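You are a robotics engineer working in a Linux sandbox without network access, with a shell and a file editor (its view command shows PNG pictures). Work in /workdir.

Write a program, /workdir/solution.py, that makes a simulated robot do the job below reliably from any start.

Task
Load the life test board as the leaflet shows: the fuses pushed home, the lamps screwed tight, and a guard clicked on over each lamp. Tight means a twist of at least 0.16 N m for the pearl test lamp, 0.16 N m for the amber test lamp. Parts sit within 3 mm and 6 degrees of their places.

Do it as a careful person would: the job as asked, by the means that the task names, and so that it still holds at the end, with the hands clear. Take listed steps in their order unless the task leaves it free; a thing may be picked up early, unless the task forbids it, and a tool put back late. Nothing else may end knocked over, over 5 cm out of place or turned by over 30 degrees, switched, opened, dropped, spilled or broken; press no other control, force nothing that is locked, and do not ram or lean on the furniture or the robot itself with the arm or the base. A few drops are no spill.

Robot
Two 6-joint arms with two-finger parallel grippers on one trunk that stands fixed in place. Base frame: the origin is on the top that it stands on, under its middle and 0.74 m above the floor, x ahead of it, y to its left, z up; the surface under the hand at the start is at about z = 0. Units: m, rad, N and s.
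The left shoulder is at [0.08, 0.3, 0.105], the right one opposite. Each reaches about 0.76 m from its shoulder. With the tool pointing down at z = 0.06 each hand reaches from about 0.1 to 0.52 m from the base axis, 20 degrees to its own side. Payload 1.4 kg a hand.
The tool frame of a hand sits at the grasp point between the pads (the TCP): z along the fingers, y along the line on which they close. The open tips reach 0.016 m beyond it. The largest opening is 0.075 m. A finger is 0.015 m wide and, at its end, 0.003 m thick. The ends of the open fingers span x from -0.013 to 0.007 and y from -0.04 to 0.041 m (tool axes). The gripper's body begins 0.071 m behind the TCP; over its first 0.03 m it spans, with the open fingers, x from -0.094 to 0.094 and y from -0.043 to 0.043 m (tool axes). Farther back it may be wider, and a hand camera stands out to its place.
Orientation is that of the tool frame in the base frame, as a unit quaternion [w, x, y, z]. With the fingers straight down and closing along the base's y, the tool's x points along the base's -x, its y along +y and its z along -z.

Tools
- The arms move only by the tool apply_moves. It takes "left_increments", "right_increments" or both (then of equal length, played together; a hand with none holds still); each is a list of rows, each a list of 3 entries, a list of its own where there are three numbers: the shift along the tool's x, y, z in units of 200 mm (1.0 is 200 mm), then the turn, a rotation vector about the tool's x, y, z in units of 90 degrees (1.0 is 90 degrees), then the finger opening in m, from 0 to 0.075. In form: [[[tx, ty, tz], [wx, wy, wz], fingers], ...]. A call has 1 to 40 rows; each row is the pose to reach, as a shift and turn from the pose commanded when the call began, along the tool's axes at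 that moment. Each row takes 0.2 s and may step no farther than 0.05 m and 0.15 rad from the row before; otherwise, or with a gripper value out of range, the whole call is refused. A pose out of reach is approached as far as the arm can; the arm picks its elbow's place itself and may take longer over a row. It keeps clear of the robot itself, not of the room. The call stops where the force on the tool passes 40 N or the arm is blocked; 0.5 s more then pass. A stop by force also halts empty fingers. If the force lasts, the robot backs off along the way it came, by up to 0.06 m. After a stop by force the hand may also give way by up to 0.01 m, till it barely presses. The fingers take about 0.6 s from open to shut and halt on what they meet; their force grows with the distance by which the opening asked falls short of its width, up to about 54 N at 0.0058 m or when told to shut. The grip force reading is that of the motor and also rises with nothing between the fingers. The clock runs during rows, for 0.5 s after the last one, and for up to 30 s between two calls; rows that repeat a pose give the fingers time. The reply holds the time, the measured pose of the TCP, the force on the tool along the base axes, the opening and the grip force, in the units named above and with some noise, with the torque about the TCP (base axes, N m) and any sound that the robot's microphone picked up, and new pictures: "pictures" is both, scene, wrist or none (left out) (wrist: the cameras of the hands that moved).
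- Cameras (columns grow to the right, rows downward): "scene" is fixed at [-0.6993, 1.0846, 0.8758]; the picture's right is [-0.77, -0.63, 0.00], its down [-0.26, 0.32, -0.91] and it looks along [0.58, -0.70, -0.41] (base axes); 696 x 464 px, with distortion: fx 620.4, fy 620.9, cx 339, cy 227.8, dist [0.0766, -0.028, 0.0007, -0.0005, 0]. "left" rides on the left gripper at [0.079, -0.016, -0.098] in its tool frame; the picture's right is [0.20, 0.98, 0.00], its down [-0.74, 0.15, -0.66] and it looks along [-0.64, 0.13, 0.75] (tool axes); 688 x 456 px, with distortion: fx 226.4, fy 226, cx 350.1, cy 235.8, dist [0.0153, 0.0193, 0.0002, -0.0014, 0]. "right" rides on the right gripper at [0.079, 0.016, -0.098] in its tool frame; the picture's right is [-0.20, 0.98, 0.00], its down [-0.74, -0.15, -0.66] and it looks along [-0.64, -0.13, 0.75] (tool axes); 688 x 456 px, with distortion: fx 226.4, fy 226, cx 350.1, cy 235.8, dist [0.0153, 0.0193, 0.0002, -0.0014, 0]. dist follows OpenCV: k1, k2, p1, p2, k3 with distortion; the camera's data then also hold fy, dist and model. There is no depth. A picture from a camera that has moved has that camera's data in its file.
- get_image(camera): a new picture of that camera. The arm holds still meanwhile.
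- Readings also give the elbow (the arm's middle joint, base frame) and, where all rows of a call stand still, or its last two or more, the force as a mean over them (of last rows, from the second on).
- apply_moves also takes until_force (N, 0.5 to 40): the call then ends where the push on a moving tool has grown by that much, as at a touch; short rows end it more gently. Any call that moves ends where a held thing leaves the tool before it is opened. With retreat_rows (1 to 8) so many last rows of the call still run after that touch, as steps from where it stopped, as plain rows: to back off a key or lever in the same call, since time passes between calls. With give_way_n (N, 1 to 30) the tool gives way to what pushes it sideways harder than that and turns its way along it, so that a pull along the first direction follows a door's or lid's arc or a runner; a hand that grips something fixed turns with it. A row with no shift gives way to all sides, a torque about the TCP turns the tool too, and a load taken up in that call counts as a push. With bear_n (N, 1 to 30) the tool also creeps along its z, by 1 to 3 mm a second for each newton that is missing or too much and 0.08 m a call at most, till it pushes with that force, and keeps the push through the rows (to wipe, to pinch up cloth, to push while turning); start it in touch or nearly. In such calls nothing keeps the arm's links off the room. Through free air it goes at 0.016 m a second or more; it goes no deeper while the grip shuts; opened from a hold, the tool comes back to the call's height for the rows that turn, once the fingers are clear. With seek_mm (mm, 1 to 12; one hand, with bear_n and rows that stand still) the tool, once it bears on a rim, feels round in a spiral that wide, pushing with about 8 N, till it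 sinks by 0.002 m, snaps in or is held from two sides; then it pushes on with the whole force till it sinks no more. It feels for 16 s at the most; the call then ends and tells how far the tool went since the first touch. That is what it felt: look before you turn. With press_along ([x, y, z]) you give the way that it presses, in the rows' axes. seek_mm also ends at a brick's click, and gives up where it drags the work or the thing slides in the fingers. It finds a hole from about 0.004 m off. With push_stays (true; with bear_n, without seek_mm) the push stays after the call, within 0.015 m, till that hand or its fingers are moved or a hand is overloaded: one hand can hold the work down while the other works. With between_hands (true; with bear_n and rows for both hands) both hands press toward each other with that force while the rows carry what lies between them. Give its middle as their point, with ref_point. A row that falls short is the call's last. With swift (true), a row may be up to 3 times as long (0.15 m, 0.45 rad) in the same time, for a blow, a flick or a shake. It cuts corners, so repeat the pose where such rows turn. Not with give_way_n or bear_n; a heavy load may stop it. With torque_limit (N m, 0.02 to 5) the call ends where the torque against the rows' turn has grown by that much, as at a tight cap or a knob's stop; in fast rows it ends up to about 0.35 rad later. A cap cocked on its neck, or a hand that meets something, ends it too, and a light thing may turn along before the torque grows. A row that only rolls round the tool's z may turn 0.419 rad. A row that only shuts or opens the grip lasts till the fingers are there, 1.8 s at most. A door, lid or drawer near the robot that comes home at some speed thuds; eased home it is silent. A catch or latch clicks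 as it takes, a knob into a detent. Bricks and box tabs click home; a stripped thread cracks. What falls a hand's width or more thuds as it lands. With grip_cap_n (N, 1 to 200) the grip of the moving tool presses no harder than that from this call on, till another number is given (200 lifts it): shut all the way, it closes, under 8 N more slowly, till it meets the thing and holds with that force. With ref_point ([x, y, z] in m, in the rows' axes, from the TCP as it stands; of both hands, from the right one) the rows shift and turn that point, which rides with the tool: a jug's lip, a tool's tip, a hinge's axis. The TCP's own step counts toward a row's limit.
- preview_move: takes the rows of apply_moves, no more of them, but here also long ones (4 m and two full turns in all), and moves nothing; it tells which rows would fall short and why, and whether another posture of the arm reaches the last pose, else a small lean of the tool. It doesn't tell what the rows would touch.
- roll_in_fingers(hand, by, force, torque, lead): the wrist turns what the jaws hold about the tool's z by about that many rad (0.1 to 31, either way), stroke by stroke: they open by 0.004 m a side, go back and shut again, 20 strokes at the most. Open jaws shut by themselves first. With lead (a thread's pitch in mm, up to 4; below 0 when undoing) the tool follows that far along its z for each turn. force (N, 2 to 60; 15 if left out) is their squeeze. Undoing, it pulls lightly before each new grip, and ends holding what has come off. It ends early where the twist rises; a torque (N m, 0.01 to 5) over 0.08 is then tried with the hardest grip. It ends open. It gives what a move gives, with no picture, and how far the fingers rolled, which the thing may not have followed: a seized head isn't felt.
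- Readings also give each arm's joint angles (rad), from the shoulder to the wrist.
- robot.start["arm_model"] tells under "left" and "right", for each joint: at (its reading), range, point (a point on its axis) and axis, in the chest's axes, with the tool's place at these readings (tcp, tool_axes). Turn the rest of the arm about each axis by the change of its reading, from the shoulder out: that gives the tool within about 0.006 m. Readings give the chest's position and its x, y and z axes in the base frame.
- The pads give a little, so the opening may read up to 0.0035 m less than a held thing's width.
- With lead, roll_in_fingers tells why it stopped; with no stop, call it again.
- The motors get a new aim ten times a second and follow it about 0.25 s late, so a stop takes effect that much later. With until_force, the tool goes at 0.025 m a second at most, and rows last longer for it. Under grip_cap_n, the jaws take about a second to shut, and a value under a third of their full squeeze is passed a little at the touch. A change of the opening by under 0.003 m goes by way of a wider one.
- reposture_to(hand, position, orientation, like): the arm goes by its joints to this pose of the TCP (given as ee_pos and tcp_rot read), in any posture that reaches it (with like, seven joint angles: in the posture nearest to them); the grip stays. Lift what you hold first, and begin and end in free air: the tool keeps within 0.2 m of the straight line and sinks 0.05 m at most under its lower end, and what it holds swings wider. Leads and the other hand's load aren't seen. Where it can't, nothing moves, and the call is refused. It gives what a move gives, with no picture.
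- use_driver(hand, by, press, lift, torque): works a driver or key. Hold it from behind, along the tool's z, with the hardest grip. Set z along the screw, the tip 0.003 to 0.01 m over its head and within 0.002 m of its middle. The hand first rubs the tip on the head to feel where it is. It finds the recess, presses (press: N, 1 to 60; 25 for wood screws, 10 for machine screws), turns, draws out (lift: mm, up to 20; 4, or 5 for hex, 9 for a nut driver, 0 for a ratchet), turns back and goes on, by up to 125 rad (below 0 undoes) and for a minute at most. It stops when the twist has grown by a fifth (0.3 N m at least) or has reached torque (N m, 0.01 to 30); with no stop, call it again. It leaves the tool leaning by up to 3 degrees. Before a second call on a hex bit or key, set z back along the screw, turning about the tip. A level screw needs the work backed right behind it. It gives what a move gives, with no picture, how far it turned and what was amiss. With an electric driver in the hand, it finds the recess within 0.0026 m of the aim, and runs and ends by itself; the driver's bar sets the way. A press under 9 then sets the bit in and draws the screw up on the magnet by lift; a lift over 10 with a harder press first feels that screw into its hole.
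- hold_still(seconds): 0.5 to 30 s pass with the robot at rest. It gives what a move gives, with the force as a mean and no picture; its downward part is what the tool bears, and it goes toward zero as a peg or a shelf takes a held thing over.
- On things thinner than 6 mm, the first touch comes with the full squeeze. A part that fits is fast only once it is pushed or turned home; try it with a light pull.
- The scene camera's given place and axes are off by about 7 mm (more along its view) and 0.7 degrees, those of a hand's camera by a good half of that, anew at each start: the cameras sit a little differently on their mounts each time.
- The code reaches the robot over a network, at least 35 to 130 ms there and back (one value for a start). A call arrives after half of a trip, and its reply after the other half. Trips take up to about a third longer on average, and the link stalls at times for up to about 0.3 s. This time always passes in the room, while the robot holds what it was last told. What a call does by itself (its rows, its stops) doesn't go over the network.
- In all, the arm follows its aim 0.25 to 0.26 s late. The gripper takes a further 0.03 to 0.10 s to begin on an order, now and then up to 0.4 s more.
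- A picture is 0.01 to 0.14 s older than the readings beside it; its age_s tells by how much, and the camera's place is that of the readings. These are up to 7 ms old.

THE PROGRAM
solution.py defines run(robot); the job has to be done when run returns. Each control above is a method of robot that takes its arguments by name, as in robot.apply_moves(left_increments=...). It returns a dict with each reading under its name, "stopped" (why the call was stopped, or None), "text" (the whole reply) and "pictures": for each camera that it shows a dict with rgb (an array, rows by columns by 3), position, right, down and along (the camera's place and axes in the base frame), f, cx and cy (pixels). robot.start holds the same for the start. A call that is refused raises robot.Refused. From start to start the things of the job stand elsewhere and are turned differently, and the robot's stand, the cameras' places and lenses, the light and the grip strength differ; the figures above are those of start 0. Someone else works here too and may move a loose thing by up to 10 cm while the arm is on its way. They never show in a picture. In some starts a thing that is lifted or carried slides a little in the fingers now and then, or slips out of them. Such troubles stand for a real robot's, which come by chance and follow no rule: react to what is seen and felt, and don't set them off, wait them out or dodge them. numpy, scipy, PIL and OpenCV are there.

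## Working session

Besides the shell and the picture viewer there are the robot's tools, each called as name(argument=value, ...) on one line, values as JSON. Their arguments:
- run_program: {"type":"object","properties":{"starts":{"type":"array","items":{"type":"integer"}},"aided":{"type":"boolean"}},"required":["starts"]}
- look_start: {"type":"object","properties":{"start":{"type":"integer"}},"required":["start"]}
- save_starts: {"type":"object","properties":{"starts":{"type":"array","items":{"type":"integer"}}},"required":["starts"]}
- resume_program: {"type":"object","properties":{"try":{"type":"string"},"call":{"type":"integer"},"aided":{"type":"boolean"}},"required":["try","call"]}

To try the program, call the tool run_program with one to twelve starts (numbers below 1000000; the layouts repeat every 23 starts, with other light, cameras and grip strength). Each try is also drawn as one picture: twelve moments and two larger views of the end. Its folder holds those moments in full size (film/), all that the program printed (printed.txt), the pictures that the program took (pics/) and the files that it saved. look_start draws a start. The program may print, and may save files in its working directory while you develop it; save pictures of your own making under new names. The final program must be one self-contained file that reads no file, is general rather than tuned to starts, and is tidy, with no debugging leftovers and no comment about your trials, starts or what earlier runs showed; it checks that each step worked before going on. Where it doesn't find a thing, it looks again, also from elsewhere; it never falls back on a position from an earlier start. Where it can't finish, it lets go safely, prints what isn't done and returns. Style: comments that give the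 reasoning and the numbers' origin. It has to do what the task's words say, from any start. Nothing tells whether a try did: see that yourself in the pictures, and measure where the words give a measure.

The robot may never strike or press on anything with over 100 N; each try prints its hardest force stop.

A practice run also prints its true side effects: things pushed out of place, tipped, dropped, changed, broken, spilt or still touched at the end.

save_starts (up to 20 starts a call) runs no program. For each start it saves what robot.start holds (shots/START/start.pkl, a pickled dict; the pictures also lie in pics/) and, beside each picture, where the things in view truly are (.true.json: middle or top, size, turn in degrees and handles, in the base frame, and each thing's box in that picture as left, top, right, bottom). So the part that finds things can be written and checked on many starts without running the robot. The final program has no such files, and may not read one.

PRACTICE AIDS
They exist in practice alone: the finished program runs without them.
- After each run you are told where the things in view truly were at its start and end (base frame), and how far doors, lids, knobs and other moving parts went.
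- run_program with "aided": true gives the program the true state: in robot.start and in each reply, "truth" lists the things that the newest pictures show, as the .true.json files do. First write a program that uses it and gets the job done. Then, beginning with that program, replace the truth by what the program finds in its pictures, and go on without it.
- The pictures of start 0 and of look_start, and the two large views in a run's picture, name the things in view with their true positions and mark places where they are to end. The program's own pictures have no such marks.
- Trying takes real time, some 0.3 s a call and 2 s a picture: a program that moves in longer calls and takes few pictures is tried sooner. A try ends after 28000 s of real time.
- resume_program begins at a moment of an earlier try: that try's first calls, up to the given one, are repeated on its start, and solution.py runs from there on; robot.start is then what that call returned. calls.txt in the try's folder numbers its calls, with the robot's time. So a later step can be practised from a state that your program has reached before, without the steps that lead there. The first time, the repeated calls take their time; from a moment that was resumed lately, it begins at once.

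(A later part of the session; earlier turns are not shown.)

```bash
cd /workdir && wc -l src/*.py dev/*.py && cat src/e_arm.py
```

```text
   114 src/a_geom.py
   220 src/b_cam.py
    85 src/c_board.py
   254 src/d_parts.py
   422 src/e_arm.py
   136 src/f_plan.py
   269 src/g_bench.py
    96 src/h_job.py
   235 src/i_run.py
    57 dev/ba_board.py
    79 dev/ba_fing.py
    36 dev/ba_fuse.py
    43 dev/ba_lamp.py
    72 dev/ba_parts.py
    33 dev/cam0.py
    52 dev/dbg.py
    13 dev/e1.py
    12 dev/e2.py
    17 dev/e3.py
    33 dev/fit0.py
    48 dev/kin0.py
    15 dev/layouts.py
    33 dev/lib0.py
    33 dev/rec.py
    12 dev/show.py
    17 dev/t1.py
    45 dev/t2.py
    10 dev/t3.py
    25 dev/t_close.py
    17 dev/t_hold.py
    17 dev/t_lag.py
    46 dev/t_plan.py
    10 dev/t_short.py
    34 dev/t_survey.py
    37 dev/x1.py
    55 dev/x2.py
     6 dev/x3.py
    46 dev/x4.py
    19 dev/x5.py
    45 dev/x_common.py
  2848 total
# ---------------------------------------------------------------- the arms

JOINTS = [0, 1, 3, 4, 5, 6]          # the third of the seven readings is no joint
WIDE_OPEN = 0.075

# The hand cameras as built, in the tool frame, and how far (in their own axes) they may sit off.
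MOUNT = {"left": pose(rot([-0.6012, -0.4864, 1.3032]), [0.0785, -0.0162, -0.0983]),
         "right": pose(rot([-0.5165, -0.6306, 1.6895]), [0.0785, 0.0162, -0.0983])}
MOUNT_SPREAD = np.array([0.0025, 0.0025, 0.0045, 0.0045, 0.0045, 0.0045])

# Outlines of the right hand's fingers as its camera sees them, measured in pictures at several
# openings; the left hand is its mirror image. Each is: the finger's side, the way out along y,
# and corners in mm in the tool frame, y counted from the pad.
FINGER_OUTLINES = (
    (-1, -1, [[6.4, -2.8, 12.3], [6.5, -7.0, -12.1], [6.6, -15.3, -32.1], [6.4, -22.5, -49.0],
              [1.8, -27.5, -65.0]]),
    (1, 1, [[6.1, 3.5, 13.6], [6.4, 7.9, -12.2], [6.5, 19.4, -39.8], [6.3, 25.6, -54.3],
            [6.2, 25.6, -60.2]]),
    (-1, 1, [[5.0, 0.0, 15.4], [-4.4, 0.3, 15.2], [-17.8, 0.2, 0.9], [-47.7, -1.7, -32.9]]),
    (1, -1, [[5.0, 0.7, 16.0], [-4.6, 0.5, 15.6], [-17.3, 0.5, 1.1], [-58.8, 3.3, -44.8]]))
FINGER_TIPS = {-1: [6.0, -1.0, 15.3], 1: [6.4, 1.3, 14.5]}
# A finger as a convex body (mm, y outward from the pad): a wedge that flares away from the camera.
FINGER_BODY = np.array([[6.5, 0, 16], [6.5, 3, 16], [-5, 0, 16], [-5, 3, 16], [-18, 0, 1], [6.5, 26, -54],
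                        [6.5, 26, -71], [6.5, 0, -71], [-82, 0, -71], [-82, 15, -71]]) / 1000

# Friction lets each joint come to rest about this far behind its aim (rad, from small test steps).
SLACK = np.array([0.010, 0.015, 0.015, 0.012, 0.010, 0.015])
# The joints' stiffness in N m / rad, from how far they give when the tool presses.
STIFFNESS = np.array([80.0, 80.0, 80.0, 10.0, 10.0, 10.0])


def finger_edges(hand, opening):
    edges = []
    for side, out, corners in FINGER_OUTLINES:
        # A pad's far edge shows only while the camera looks onto that pad.
        if out != side and (opening < 0.01 or opening / 2 - side * MOUNT["right"][1, 3] < 0.008):
            continue
        corners = np.array(corners) / 1000 + [0, side * opening / 2, 0]
        edges += [line_edge(a, b, [0, out, 0], DARK, 5, 0.15) for a, b in zip(corners, corners[1:])]
    for side, tip in FINGER_TIPS.items():
        place = np.array(tip) / 1000 + [0, side * opening / 2, 0]
        edges.append(np.tile(np.r_[place, 0, 1, 0, 0.7, 0, 0.7, DARK], (3, 1)))
    edges = np.vstack(edges)
    if hand == "left":
        edges[:, [1, 4, 7]] *= -1
    return edges


class Chain:
    """Kinematics of one arm, sized by the robot's own model of it. All of it takes stacks.

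    The joint angles used here are: the azimuth of the arm's plane, three bends in that plane (the
    first from the vertical), the swing of the tool out of the plane, and its roll.
    """

    def __init__(self, start, hand):
        model = start["arm_model"][hand]
        chest = pose(nearest_rotation(np.array(start["chest axes"]).T), start["chest position"])
        points = apply(chest, np.array(model["point"])[JOINTS])
        axes = unit(np.array(model["axis"])[JOINTS]) @ chest[:3, :3].T
        tool = chest @ pose(nearest_rotation(np.array(model["tool_axes"]).T), model["tcp"])
        wrist = points[5] + axes[5] * ((points[4] - points[5]) @ axes[5])   # where the last two axes meet
        self.foot = points[0] * [1, 1, 0]
        self.shoulder = np.array([norm((points[1] - points[0])[:2]), points[1, 2]])
        self.lengths = norm(np.diff([points[1], points[2], points[3], wrist], axis=0))
        self.wrist = apply(inv(tool), wrist)
        q = self.solve(tool)
        signs = np.sign((self.rates(q)[3:].T * axes).sum(1))
        travel = (np.array(model["range"]).T - model["at"])[:, JOINTS]
        self.low, self.high = np.sort(q + signs * travel, axis=0)
        self.low[2] = max(self.low[2], 0.4)    # a nearly straight elbow steers badly

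    def corners(self, q):
        """Shoulder, elbow, the forearm's end and the wrist."""
        bends = np.cumsum(q[..., 1:4], -1)
        links = self.lengths[:, None] * np.stack([np.sin(bends), np.cos(bends)], -1)
        flat = self.shoulder + np.cumsum(np.insert(links, 0, 0, -2), -2)
        out, up = flat[..., 0], flat[..., 1]
        return self.foot + np.stack([out * np.cos(q[..., :1]), out * np.sin(q[..., :1]), up], -1)

    def forward(self, q):
        T = turn("z", q[..., 0]) @ turn("y", q[..., 1:4].sum(-1)) @ turn("x", q[..., 4]) @ turn("z", q[..., 5])
        T[..., :3, 3] = self.corners(q)[..., 3, :] - T[..., :3, :3] @ self.wrist
        return T

    def solve(self, T):
        """Joint angles for a pose, whatever their ranges; beyond reach the elbow comes out straight."""
        x, y, z = np.moveaxis(apply(T, self.wrist) - self.foot, -1, 0)
        azimuth = np.arctan2(y, x)
        T = turn("z", -azimuth) @ T
        pitch = np.arctan2(T[..., 0, 2], T[..., 2, 2]) % (2 * np.pi)
        T = turn("y", -pitch) @ T
        upper, fore, last = self.lengths
        out = np.hypot(x, y) - last * np.sin(pitch) - self.shoulder[0]
        up = z - last * np.cos(pitch) - self.shoulder[1]
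        elbow = np.arccos(np.clip((out ** 2 + up ** 2 - upper ** 2 - fore ** 2) / (2 * upper * fore), -1, 1))
        shoulder = np.arctan2(out, up) - np.arctan2(fore * np.sin(elbow), upper + fore * np.cos(elbow))
        return np.stack([azimuth, shoulder, elbow, pitch - shoulder - elbow,
                         np.arctan2(-T[..., 1, 2], T[..., 2, 2]), np.arctan2(-T[..., 0, 1], T[..., 0, 0])], -1)

    def rates(self, q, point=(0, 0, 0)):
        """How a point of the tool shifts, and the tool turns, with each joint."""
        T, plane = self.forward(q), turn("z", q[0]) @ turn("y", q[1:4].sum())
        points = np.vstack([self.foot, self.corners(q)[[0, 1, 2, 3, 3]]])
        axes = np.array([UP] + [plane[:3, 1]] * 3 + [plane[:3, 0], T[:3, 2]])
        return np.vstack([np.cross(axes, apply(T, point) - points).T, axes.T])

    def margin(self, q):
        """How far (rad) the joints are from their ends, and the wrist from the base's axis (0.1 per cm)."""
        wrist_out = norm((self.corners(q)[..., 3, :] - self.foot)[..., :2])
        return np.minimum(np.minimum(q - self.low, self.high - q).min(-1), 10 * (wrist_out - 0.05))


class Calibration:
    """Kalman filter for where tool and camera truly are, given the motors' readings.

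    The state holds, six numbers each: the joints' zero errors, their play, the error of the arm's
    base, that of the camera's mount, and a rest that holds only nearby (flex and load).
    Poses count in the frame in which the board was first seen, hence the wide spread of the base.
    """

    ZERO, PLAY, BASE, CAMERA, LOCAL = (slice(6 * i, 6 * i + 6) for i in range(5))
    LOCAL_SPREAD = np.array([0.0006] * 3 + [0.003] * 3)

    def __init__(self, chain, hand):
        self.chain, self.hand = chain, hand
        self.x = np.zeros(30)
        self.covariance = np.diag(np.r_[0.02, 0.02, 0.03, 0.04, 0.04, 0.05, [0.004] * 6,
                                        0.015, 0.015, 0.005, 0.012, 0.012, 0.05,
                                        MOUNT_SPREAD, self.LOCAL_SPREAD] ** 2)
        self.finger_views = self.board_views = 0

    def base(self, x=None):
        return about(self.chain.foot, twist((self.x if x is None else x)[self.BASE]))

    def tool(self, q, heading=0.0, x=None):
        """heading: the way in which each joint turned last, from -1 to 1."""
        x = self.x if x is None else x
        return self.base(x) @ self.chain.forward(q + x[self.ZERO] + x[self.PLAY] * heading) @ twist(x[self.LOCAL])

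    def joints(self, tool, heading=0.0):
        x = self.x
        return self.chain.solve(inv(self.base()) @ tool @ inv(twist(x[self.LOCAL]))) - x[self.ZERO] - x[self.PLAY] * heading

    def mount(self, x=None):
        return MOUNT[self.hand] @ twist((self.x if x is None else x)[self.CAMERA])

    def forget_local(self, turned):
        """The local rest fades as the joints turn on (rad)."""
        keep = np.ones(30)
        keep[self.LOCAL] = fade = np.exp(-0.05 - turned / 0.5)
        self.x = self.x * keep
        self.covariance = self.covariance * np.outer(keep, keep)
        self.covariance[self.LOCAL, self.LOCAL] += np.diag((1 - fade ** 2) * self.LOCAL_SPREAD ** 2)

    def learn(self, place, fit_with):
        """Update from a model whose pose in the camera's frame is place(state).

        fit_with(place, spread) fits that model and gives the fit, or None if it is no good.
        """
        expected = place(self.x)
        _, H = jacobian(lambda x: difference(place(x), expected), self.x)
        fit = fit_with(lambda d: moved(expected, d), 4 * H @ self.covariance @ H.T)
        if fit is None:
            return None
        # The errors of neighbouring edge points go together, so a fit counts as 40 points at most.
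        information = fit.information * min(1, 40 / fit.count)
        prior, x = np.linalg.inv(self.covariance), self.x
        for _ in range(2):
            d, H = jacobian(lambda v: difference(place(v), expected), x)
            covariance = np.linalg.inv(prior + H.T @ information @ H)
            x = x + covariance @ (H.T @ information @ (fit.x - d) - prior @ (x - self.x))
        self.x, self.covariance = x, (covariance + covariance.T) / 2
        return fit


class Mishap(Exception):
    """A step did not work out; the job tidies up and tries again."""


class Arm:
    """Moves one hand to true poses and takes its pictures."""

    def __init__(self, robot, hand, readings):
        self.robot, self.hand, self.readings = robot, hand, readings
        self.side = 1 if hand == "left" else -1
        self.chain = Chain(readings, hand)
        self.calibration = Calibration(self.chain, hand)
        self.q = self.read_joints()
        self.aim, self.aim_known = self.q, False      # what the motors are told
        self.heading = np.zeros(6)
        self.slack = np.array([-SLACK, SLACK])    # as learnt for this arm
        self.fingers = WIDE_OPEN         # the opening asked for
        self.held = self.hold = None     # the part in the hand, and its pose in the tool frame
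        self.taken = None                # that pose when it was gripped, or when it last slid
        self.barred = []                 # postures that the robot will not take
        self.clicks = 0                  # how often something was heard to snap in

    # -- readings

    def read_joints(self):
        """Joint angles from the tool's reading, which is finer than their own."""
        w, x, y, z = self.readings[self.hand + "_tcp_rot"]
        return self.chain.solve(pose(Rotation.from_quat([x, y, z, w]).as_matrix(), self.readings[self.hand + "_ee_pos"]))

    @property
    def opening(self):
        return self.readings[self.hand + "_grip_width"]

    @property
    def force(self):
        return np.array(self.readings[self.hand + "_ft_force"], float)

    @property
    def torque(self):
        return np.array(self.readings[self.hand + "_torque"], float)

    @property
    def twist(self):
        """The torque against a clockwise roll of the hand."""
        return -self.torque @ self.chain.forward(self.q)[:3, 2]

    @property
    def tool(self):
        return self.calibration.tool(self.q, self.heading)

    @property
    def foot(self):
        return apply(self.calibration.base(), self.chain.foot)

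    def lag(self, q):
        """Aim less reading after turning down and up. The shoulder's friction grows with the reach."""
        reach = norm((self.chain.corners(q)[3] - self.chain.foot)[:2])
        return self.slack * [1, 0.45 + 2.2 * reach, 1, 1, 1, 1]

    def call(self, control, **arguments):
        reply = getattr(self.robot, control)(**arguments)
        self.readings.update(reply)
        self.clicks += any(word in str(reply.get("heard")) for word in ("snap", "click"))
        q = self.read_joints()
        self.heading = np.clip(self.heading + (q - self.q) / 0.006, -1, 1)
        self.calibration.forget_local(np.abs(q - self.q).max())
        self.q = q
        return reply

    def picture(self):
        picture = Picture(self.call("get_image", camera=self.hand)["pictures"][self.hand])
        picture.q, picture.heading, picture.opening = self.q, self.heading, self.opening
        self.orient(picture)
        return picture

    def orient(self, picture):
        """Give one of this arm's pictures its pose and gripper mask by the newest calibration."""
        mount = self.calibration.mount()
        picture.pose = self.calibration.tool(picture.q, picture.heading) @ mount
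        near, far = ((FINGER_BODY + [0, picture.opening / 2, 0]) * [1, side, 1] for side in (-self.side, self.side))
        body = [[x, y, z] for x in (-0.09, 0.008) for y in (-0.07, 0.07) for z in (-0.062, -0.11)]
        picture.hidden[:] = picture.hidden_between[:] = 0
        for points in (near, far, body):
            picture.cover(picture.hidden, apply(inv(mount), points))
        # The camera sits 16 mm to one side, so only nearly shut fingers hide some of what is between them.
        if picture.opening < 0.025:
            picture.cover(picture.hidden_between, apply(inv(mount), near), 2)

    # -- reach

    def joints(self, tools):
        return self.calibration.joints(tools, self.heading)

    def joints_leaning(self, tools, anchor=(0, 0, 0), most=24 * DEG):
        """Joint angles for poses, each leant outward about a point of the tool as little as will do.

        High up or far out, the wrist cannot bend enough to hold the fingers straight down.
        """
        centres = shift(*np.moveaxis(apply(tools, anchor), -1, 0))
        x, y, _ = np.moveaxis(apply(tools, self.chain.wrist) - self.foot, -1, 0)
        pivots = centres @ turn("z", np.arctan2(y, x))
        leans = turn("y", -np.arange(0, most + 1e-6, 1.5 * DEG))
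        q = self.joints(pivots[..., None, :, :] @ leans @ (np.linalg.inv(pivots) @ tools)[..., None, :, :])
        least = np.minimum(self.chain.margin(q), 0.03).argmax(-1)
        return np.take_along_axis(q, least[..., None, None], -2)[..., 0, :]

    # -- moves

    def relax(self):
        """Set the aim to where the arm is. Rows count from the aim, which no reading tells."""
        self.aim = np.clip(self.q, self.chain.low + 0.01, self.chain.high - 0.01)
        T = self.chain.forward(self.aim)
        x, y, z, w = Rotation.from_matrix(T[:3, :3]).as_quat().tolist()
        try:
            self.call("reposture_to", hand=self.hand, position=T[:3, 3].tolist(), orientation=[w, x, y, z],
                      like=self.readings[self.hand + "_joint angles"])
            self.aim_known = True
        except self.robot.Refused:
            note("   RELAX REFUSED", _tb.format_exc()[-300:])  #D
            self.aim_known = False

    def rows(self, aims):
        aims = np.clip(aims, self.chain.low + 0.002, self.chain.high - 0.002)
        steps = inv(self.chain.forward(self.aim)) @ self.chain.forward(aims)
        rows = [[(T[:3, 3] / 0.2).tolist(), (rotvec(T) / (np.pi / 2)).tolist(), self.fingers] for T in steps]
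        return aims[-1], {self.hand + "_increments": rows}

    def admits(self, postures):
        """Whether the robot, which keeps clear of itself by rules of its own, takes these postures.

        They are tried a little more folded, as they are when the joints are led past their friction.
        """
        postures = np.array(postures) + [0, 0.02, 0.04, 0.02, 0, 0]
        way = np.linspace(self.aim, postures[0], 6)[1:-1]
        reply = self.robot.preview_move(**self.rows(np.vstack([way, postures]))[1])
        short = re.search(r"fall short: row ([\d, ]+)\(.*robot's body", reply["text"])
        return not short or max(map(int, short[1].split(","))) <= len(way)

    def send(self, aims, fingers=None, **options):
        """Play joint aims as rows; gives the last reply."""
        if fingers is not None:
            self.fingers = float(np.clip(fingers, 0, WIDE_OPEN))
        aim, rows = self.rows(aims[:40])
        reply = self.call("apply_moves", **rows, **options)
        self.aim = aim
        if reply["stopped"] or "out of reach" in reply["text"]:
            self.relax()
        if reply["stopped"] and "torque grew" not in reply["stopped"]:
            raise Mishap(f"the {self.hand} arm was {reply['stopped']}")
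        if reply["stopped"] or len(aims) <= 40:
            return reply
        return self.send(self.divide(self.aim, aims[40], 0.04) + list(aims[41:]), **options)

    def divide(self, a, b, pace):
        """Steps from joint angles a to b of at most pace (m), and within a row's limit of 0.15 rad."""
        speed = np.array([self.chain.rates(q) @ (b - a) for q in np.linspace(a, b, 5)])
        count = max(1, int(np.ceil(max(norm(speed[:, :3]).max() / pace, norm(speed[:, 3:]).max() / 0.14))))
        return list(np.linspace(a, b, count + 1)[1:])

    def follow(self, path, pace=0.04, pause=0, free=True, **options):
        """Run through joint angles, leading each joint by its lag, with pause rows at each.

        free: the move ends touching nothing, so that it shows how far the joints lag.
        """
        aims, q, lead = [self.aim], self.q, np.clip(self.aim - self.q, *self.lag(self.q))
        run = np.zeros(6)      # how far each joint has turned since it last reversed
        for goal in path:
            run = np.where((goal - q) * run < 0, 0, run) + goal - q
            lead = np.clip(lead + 10 * (goal - q), *self.lag(goal))
            aims += self.divide(aims[-1], goal + lead, pace) + [goal + lead] * pause
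            q = goal
        reply = self.send(aims[1:] + aims[-1:] * 2, **options)
        if free and self.aim_known:
            seen = np.clip(self.aim - self.q - self.lag(q), -0.01, 0.01)
            self.slack += 0.3 * seen * np.array([run < -0.03, run > 0.03])
        return reply

    def line_to(self, goal, step=0.01):
        """Joint angles along a straight line of the tool."""
        start = self.tool
        d = difference(goal, start)
        count = int(max(norm(d[:3]) / step, norm(d[3:]) / 0.12)) + 1
        path = self.joints(np.array([moved(start, d * (i + 1) / count) for i in range(count)]))
        if self.chain.margin(path).min() < -0.03:
            raise Mishap("a pose is out of reach")
        return path

    def move(self, goal, pace=0.01, **options):
        return self.follow(self.line_to(goal, pace), pace=1.5 * pace, **options)

    def settle(self, goal, point=(0, 0, 0), tolerance=0.0007, tries=5, height=0.4):
        """Nudge the joints till a point of the tool is where it would be at the goal.

        A joint that has to reverse ends less surely than one that goes on, and one that stays
        put adds no error at all. So the set of joints with the least expected error is moved.
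        """
        weight = np.array([1, 1, height, 0.025, 0.025, 0.02])    # a degree counts as 0.4 mm
        sets = [np.array([i >> j & 1 for j in range(6)], bool) for i in range(1, 64)]
        stuck = np.zeros(6)      # further lead for the joints that have not followed
        for left in range(tries, -1, -1):
            error = weight * difference(goal @ shift(*point), self.tool @ shift(*point))
            note("      settle", -error[:3] / weight[:3] * 1e3, -error[3:] / weight[3:] / DEG, (self.aim - self.q) * 1e3)  #D
            if norm(error) < (tolerance if left else 0.003):
                return
            if not left:
                self.relax()
                raise Mishap(f"the {self.hand} hand does not get to its place")
            J = weight[:, None] * self.chain.rates(self.q, point)
            lead, best = self.aim - self.q, None
            for used in sets:
                step = np.zeros(6)
                step[used] = np.linalg.lstsq(J[:, used], error, rcond=None)[0]
                step = used * (np.clip(self.q + step, self.chain.low + SLACK, self.chain.high - SLACK) - self.q)
                doubt = used * (np.where(step * self.heading > 0, 0.0015, 0.003) + 0.15 * np.abs(step))
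                cost = ((error - J @ step) ** 2).sum() + ((J * doubt) ** 2).sum()
                if best is None or cost < best[0]:
                    best = cost, used, step
            _, used, step = best
            # After a short step a joint lags less than after a long run. The others are eased off.
            q, lag = self.q, self.lag(self.q)
            middle, stuck = lag.mean(0), stuck * (stuck * step > 0)
            ahead = [0.8, 1, 0.95, 0.8, 0.8, 0.85] * (np.where(step > 0, lag[1], lag[0]) - middle) + stuck
            aims = self.divide(self.aim, q + middle + np.where(used, step + ahead, 0.6 * (lead - middle)), 0.02)
            self.send(aims + aims[-1:] * 3)
            stuck = (stuck + 0.003 * np.sign(step)) * ((self.q - q) * step < 0.4 * step ** 2)

    def press(self, force, point):
        """Press straight down through a point of the tool with about that force (N), then ease off."""
        give = self.chain.rates(self.q, point)[:3].T @ (-force * UP) / STIFFNESS
        there, back = self.divide(self.aim, self.aim + give, 0.006), self.divide(self.aim + give, self.aim, 0.015)
        return self.send(there + there[-1:] * 3 + back)

    def ease(self):
        """Take the lead off the joints, so that they don't drag on what the fingers meet."""
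        self.send(self.divide(self.aim, self.q + self.lag(self.q).mean(0), 0.02))

    def grip(self, opening, **options):
        """Move the fingers, and wait till they are there or stand still."""
        self.ease()
        for _ in range(4):
            before = self.opening
            self.send([self.aim], opening, **options)
            if min(abs(self.opening - opening) / 4, abs(self.opening - before)) < 0.0005:
                break
```

```bash
cd /workdir && cat src/i_run.py
```

```text
# ---------------------------------------------------------------- the job

TRIES = 6            # for each part
HEADROOM = 0.012     # a part arrives this much higher than it needs, in case it slid in the fingers
TOUCH = 4            # N, to be sure that a part rests on its seat before it is let go
TIGHT = 0.16         # N m, as the task asks
FIRM = TIGHT + 0.25  # the reading that proves it: the wrist's own friction adds up to 0.15 N m
# A held part's place is least sure along the camera's line of sight, so further tries go that way.
SEARCH = (0, 0, 0.002, -0.002, 0.004, -0.004)


class Job:
    def __init__(self, robot):
        self.bench = Bench(robot)

    # -- single steps

    def travel(self, arm, goal, opening=None):
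        """Go to a posture by a clear way, with the other arm parked."""
        self.bench.park(self.bench.arms[arm is self.bench.arms[0]])
        balls = gripper_balls(max(arm.opening, opening or 0))
        if arm.held:
            balls = np.vstack([balls, [np.r_[apply(arm.hold, z * UP), radius] for z, radius in arm.held.BALLS]])
        route = self.bench.space(arm).route(arm.q, goal, balls)
        if route is None:
            raise Mishap(f"the {arm.hand} hand has no clear way")
        arm.follow(route, pace=0.03 if arm.held else 0.04, pause=1, fingers=opening)

    def approach(self, arm, part, grasp):
        """Bring the open fingers round a part, looking from just above it and again from there."""
        bench, planned = self.bench, part.pose
        self.travel(arm, bench.space(arm).way_out(planned @ grasp)[-1], part.opening(grasp))
        picture = bench.look(arm)
        for kind in KINDS:
            if bench.loose(kind):
                bench.take_stock([picture], kind)
        if part not in bench.parts or not bench.locate(part, picture) or norm(part.pose[:2, 3] - planned[:2, 3]) > 0.015:
            raise Mishap(f"the {part} is not where it was")
        arm.follow(bench.space(arm).way_out(part.pose @ grasp)[::-1], pace=0.015)
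        before = part.pose
        if not bench.locate(part, bench.look(arm)) or norm(part.pose[:2, 3] - before[:2, 3]) > 0.008:
            raise Mishap(f"the {part} is not between the fingers")
        arm.settle(part.pose @ grasp, tolerance=0.0012, tries=4, height=0.8)

    def shut_on(self, arm, part, grasp):
        arm.grip(0, grip_cap_n=part.SQUEEZE)
        note("   gripped", arm.opening, arm.force, arm.torque * 100)  #D
        # At this squeeze the pads give by 1 to 2 mm.
        if not -0.0028 < arm.opening - part.width(grasp) < 0.002:
            raise Mishap(f"the fingers did not close on the {part}")

    def pick(self, arm, part, grasp):
        self.approach(arm, part, grasp)
        self.shut_on(arm, part, grasp)
        x, _, z = apply(inv(arm.tool), part.grip_point) - apply(inv(grasp), part.GRIP_Z * UP)
        arm.held = part
        arm.hold = arm.taken = shift(x, 0, z) @ inv(grasp)
        part.station, part.waiting = None, False
        arm.move(shift(0, 0, part.rise) @ arm.tool, pace=0.007)
        note("   lifted", x * 1e3, z * 1e3, arm.opening, arm.force)  #D

    def check_hold(self, arm):
        """Make sure that the part is still in the hand, and measure how it lies there."""
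        part = arm.held
        if arm.opening < part.width(inv(arm.hold)) / 2:
            self.bench.look(arm)  #D
            arm.held = None
            self.bench.parts.remove(part)
            raise Mishap(f"the {part} slipped out of the fingers")
        if not self.bench.measure_hold(arm, self.bench.look(arm)):
            raise Mishap(f"the {part} does not show in the hand")

    def best_turn(self, arm, spot):
        """The held part's pose at the spot, turned as suits the arm best."""
        part, grasp, space = arm.held, inv(arm.hold), self.bench.space(arm)
        targets = spot.pose @ turn("z", part.YAWS if part.ROUND else np.zeros(1))
        while True:
            costs = space.access(targets @ grasp, part.opening(grasp), spot.rise)
            if np.isinf(costs.min()):
                raise Mishap(f"the {part} lies too awkwardly in the hand")
            if space.admits(targets[costs.argmin()] @ grasp, spot.rise):
                return targets[costs.argmin()]

    def insert(self, arm, spot, target):
        """Line the held part up over its target, lower it and push it home; tells whether it went in."""
        part, above = arm.held, shift(0, 0, spot.rise) @ target

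        def height():
            return (arm.tool @ arm.hold)[2, 3] - target[2, 3]

        arm.move(above @ inv(arm.hold), pace=0.006)
        self.check_hold(arm)
        arm.settle(above @ inv(arm.hold), arm.hold[:3, 3])
        clicks = arm.clicks
        arm.move(target @ inv(arm.hold), pace=0.004 if spot.rise < 0.05 else 0.008, free=False)
        miss = difference(arm.tool @ arm.hold, target)  #D
        note("   lowered", miss[:3] * 1e3, miss[3:] / DEG, arm.force)  #D
        if height() > part.CATCH:
            self.bench.look(arm)  #D
            return False
        if spot.station is None or not part.SNAPS:
            arm.press(TOUCH, arm.hold[:3, 3])
            note("   touched", height() * 1e3, arm.force)  #D
            return abs(height()) < 0.005
        for force in (part.PUSH, 1.5 * part.PUSH):
            arm.press(force, arm.hold[:3, 3])
            note("   pressed", height() * 1e3, arm.force, arm.clicks - clicks)  #D
            if arm.clicks > clicks:
                return True
        # With no click, a light pull tells: 10 mm of the soft arm's give are some 7 N.
        arm.move(shift(0, 0, 0.01) @ arm.tool, free=False)
        note("   pulled", height() * 1e3, arm.force)  #D
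        return height() < 0.003

    def place(self, arm, spot):
        """Bring the held part to a spot, and let go once it is in."""
        part, target = arm.held, self.best_turn(arm, spot)
        self.travel(arm, arm.joints_leaning(shift(0, 0, spot.rise + HEADROOM) @ target @ inv(arm.hold), arm.hold[:3, 3]))
        self.check_hold(arm)
        sight = unit(((arm.tool @ arm.hold)[:3, 3] - (arm.tool @ MOUNT[arm.hand])[:3, 3]) * [1, 1, 0])
        if not any(self.insert(arm, spot, shift(*offset * sight) @ target) for offset in SEARCH):
            arm.move(shift(0, 0, spot.rise) @ target @ inv(arm.hold))
            raise Mishap(f"the {part} did not go in")
        arm.grip(part.opening(inv(arm.hold)))
        arm.held = None
        part.pose, part.rise, part.station = spot.pose, spot.rise, spot.station
        part.done = spot.station is not None and part.SNAPS and not part.waiting
        self.withdraw(arm)
        if not self.bench.locate(part, self.bench.look(arm), 0.004):
            raise Mishap(f"the {part} does not show where it was set")

    def withdraw(self, arm):
        arm.follow(self.bench.space(arm).way_out(arm.tool)[1:], pace=0.015)

    def stroke(self, arm, lamp, yaws):
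        """Turn the gripped lamp, following its thread down; tells whether it has become tight."""
        start = lamp.pose
        to_go = (start[2, 3] - self.bench.seat(Lamp, lamp.station)[2, 3] + lamp.THREAD) / lamp.LEAD
        # A stop takes effect 0.25 s late, so the wrist slows down where the seat may come.
        slow = np.clip(to_go - 2.5, 0, yaws[0] - yaws[-1])
        angles = np.r_[np.arange(0, slow, 0.13), np.arange(slow, yaws[0] - yaws[-1] + 0.01, 0.08)][1:]
        path = shift(0, 0, -lamp.LEAD * angles) @ start @ lamp.grasp(yaws[0] - angles, 0)
        reply = arm.follow(arm.joints(path), free=False, torque_limit=TIGHT)
        turned = (yaws[0] - yaw_of(inv(start) @ arm.tool) + 0.5) % (2 * np.pi) - 0.5
        lamp.pose = shift(0, 0, -lamp.LEAD * turned) @ start
        note("   stroke", round(turned, 2), round(to_go, 1), arm.torque, arm.force)  #D
        if reply["stopped"]:
            # The wrist springs back after a stop, so the last twist is given step by step.
            for _ in range(8):
                arm.send([arm.aim + [0, 0, 0, 0, 0, 0.025]] * 2)
                note("   twist", round(yaw_of(arm.tool) / DEG, 1), round(arm.twist, 2))  #D
                if arm.twist > FIRM:
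                    return True
        return False

    def tighten(self, lamp):
        """Screw a lamp in, stroke by stroke, till the wrist feels the twist."""
        arm, yaws = plan_strokes(self.bench, lamp)
        grasps = lamp.grasp(yaws, 0)
        self.approach(arm, lamp, grasps[0])
        for _ in range(8):
            self.shut_on(arm, lamp, grasps[0])
            lamp.done = self.stroke(arm, lamp, yaws)
            arm.grip(lamp.opening(None))
            if lamp.done:
                break
            back = arm.joints(lamp.pose @ grasps[::-1])
            arm.follow(back[back[:, 5] < max(arm.q[5], back[-1, 5] + 0.01)])
            arm.settle(lamp.pose @ grasps[0], tolerance=0.0015, tries=3)
        self.withdraw(arm)
        self.bench.locate(lamp, self.bench.look(arm), 0.004)

    # -- the whole of it

    def load(self, kind, station):
        bench = self.bench
        while not bench.is_done(kind, station):
            arm = next((arm for arm in bench.arms if arm.held), None)
            part = bench.part_at(kind, station)
            if arm:
                self.place(arm, self.spot)
            elif part and kind is Lamp:
                self.tighten(part)
            elif part:
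                part.done = True
                raise Mishap(f"the {part} did not click")
            else:
                parts = [part for part in bench.parts if part.colour == kind.COLOURS[station] and not part.done]
                if not parts:
                    raise Mishap("none found")
                arm, part, grasp, self.spot = plan_transfer(bench, kind, station, parts)
                bench.park(bench.arms[arm is bench.arms[0]])
                if not bench.space(arm).admits(part.pose @ grasp, part.rise):
                    continue
                part.mishaps += 1
                self.pick(arm, part, grasp)
                part.mishaps, part.waiting = 0, self.spot.station != station

    def recover(self):
        for arm in self.bench.arms:
            if arm.held:  #D
                arm.send([arm.aim] * 4)  #D
                if arm.opening < 0.005:  #D
                    note("DROP", arm.held, arm.tool[:3, 3] * 1e3); self.bench.look(arm); self.bench.parts.remove(arm.held); arm.held = None  #D
                    arm.grip(WIDE_OPEN); self.bench.look(arm); self.bench.rise(arm); self.bench.look(arm); q = arm.q  #D
                    for s in (1, -1): arm.follow([q + [0.15 * s, 0, 0, 0, 0, -q[5] - s]]); self.bench.look(arm)  #D
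            if not arm.held and arm.tool[2, 3] < 0.16:
                if arm.fingers == 0:
                    arm.grip(min(arm.opening + 0.015, WIDE_OPEN))
                self.withdraw(arm)

    def work(self):
        bench = self.bench
        for arm in bench.arms:
            arm.relax()
        bench.survey()
        for kind in KINDS:
            for station in sorted(range(len(STATION_Y)), key=lambda n: -norm(bench.seat(kind, n)[:3, 3] - bench.homes[kind])):
                if kind is Guard and not bench.is_done(Lamp, station):
                    continue
                for _ in range(TRIES):
                    try:
                        self.load(kind, station)
                        break
                    except Mishap as mishap:
                        note("MISHAP", mishap)  #D
                        self.recover()
                else:
                    print("gave up", kind.name, station + 1)
                    if any(arm.held for arm in bench.arms):
                        return


def run(robot):
    Job(robot).work()
```

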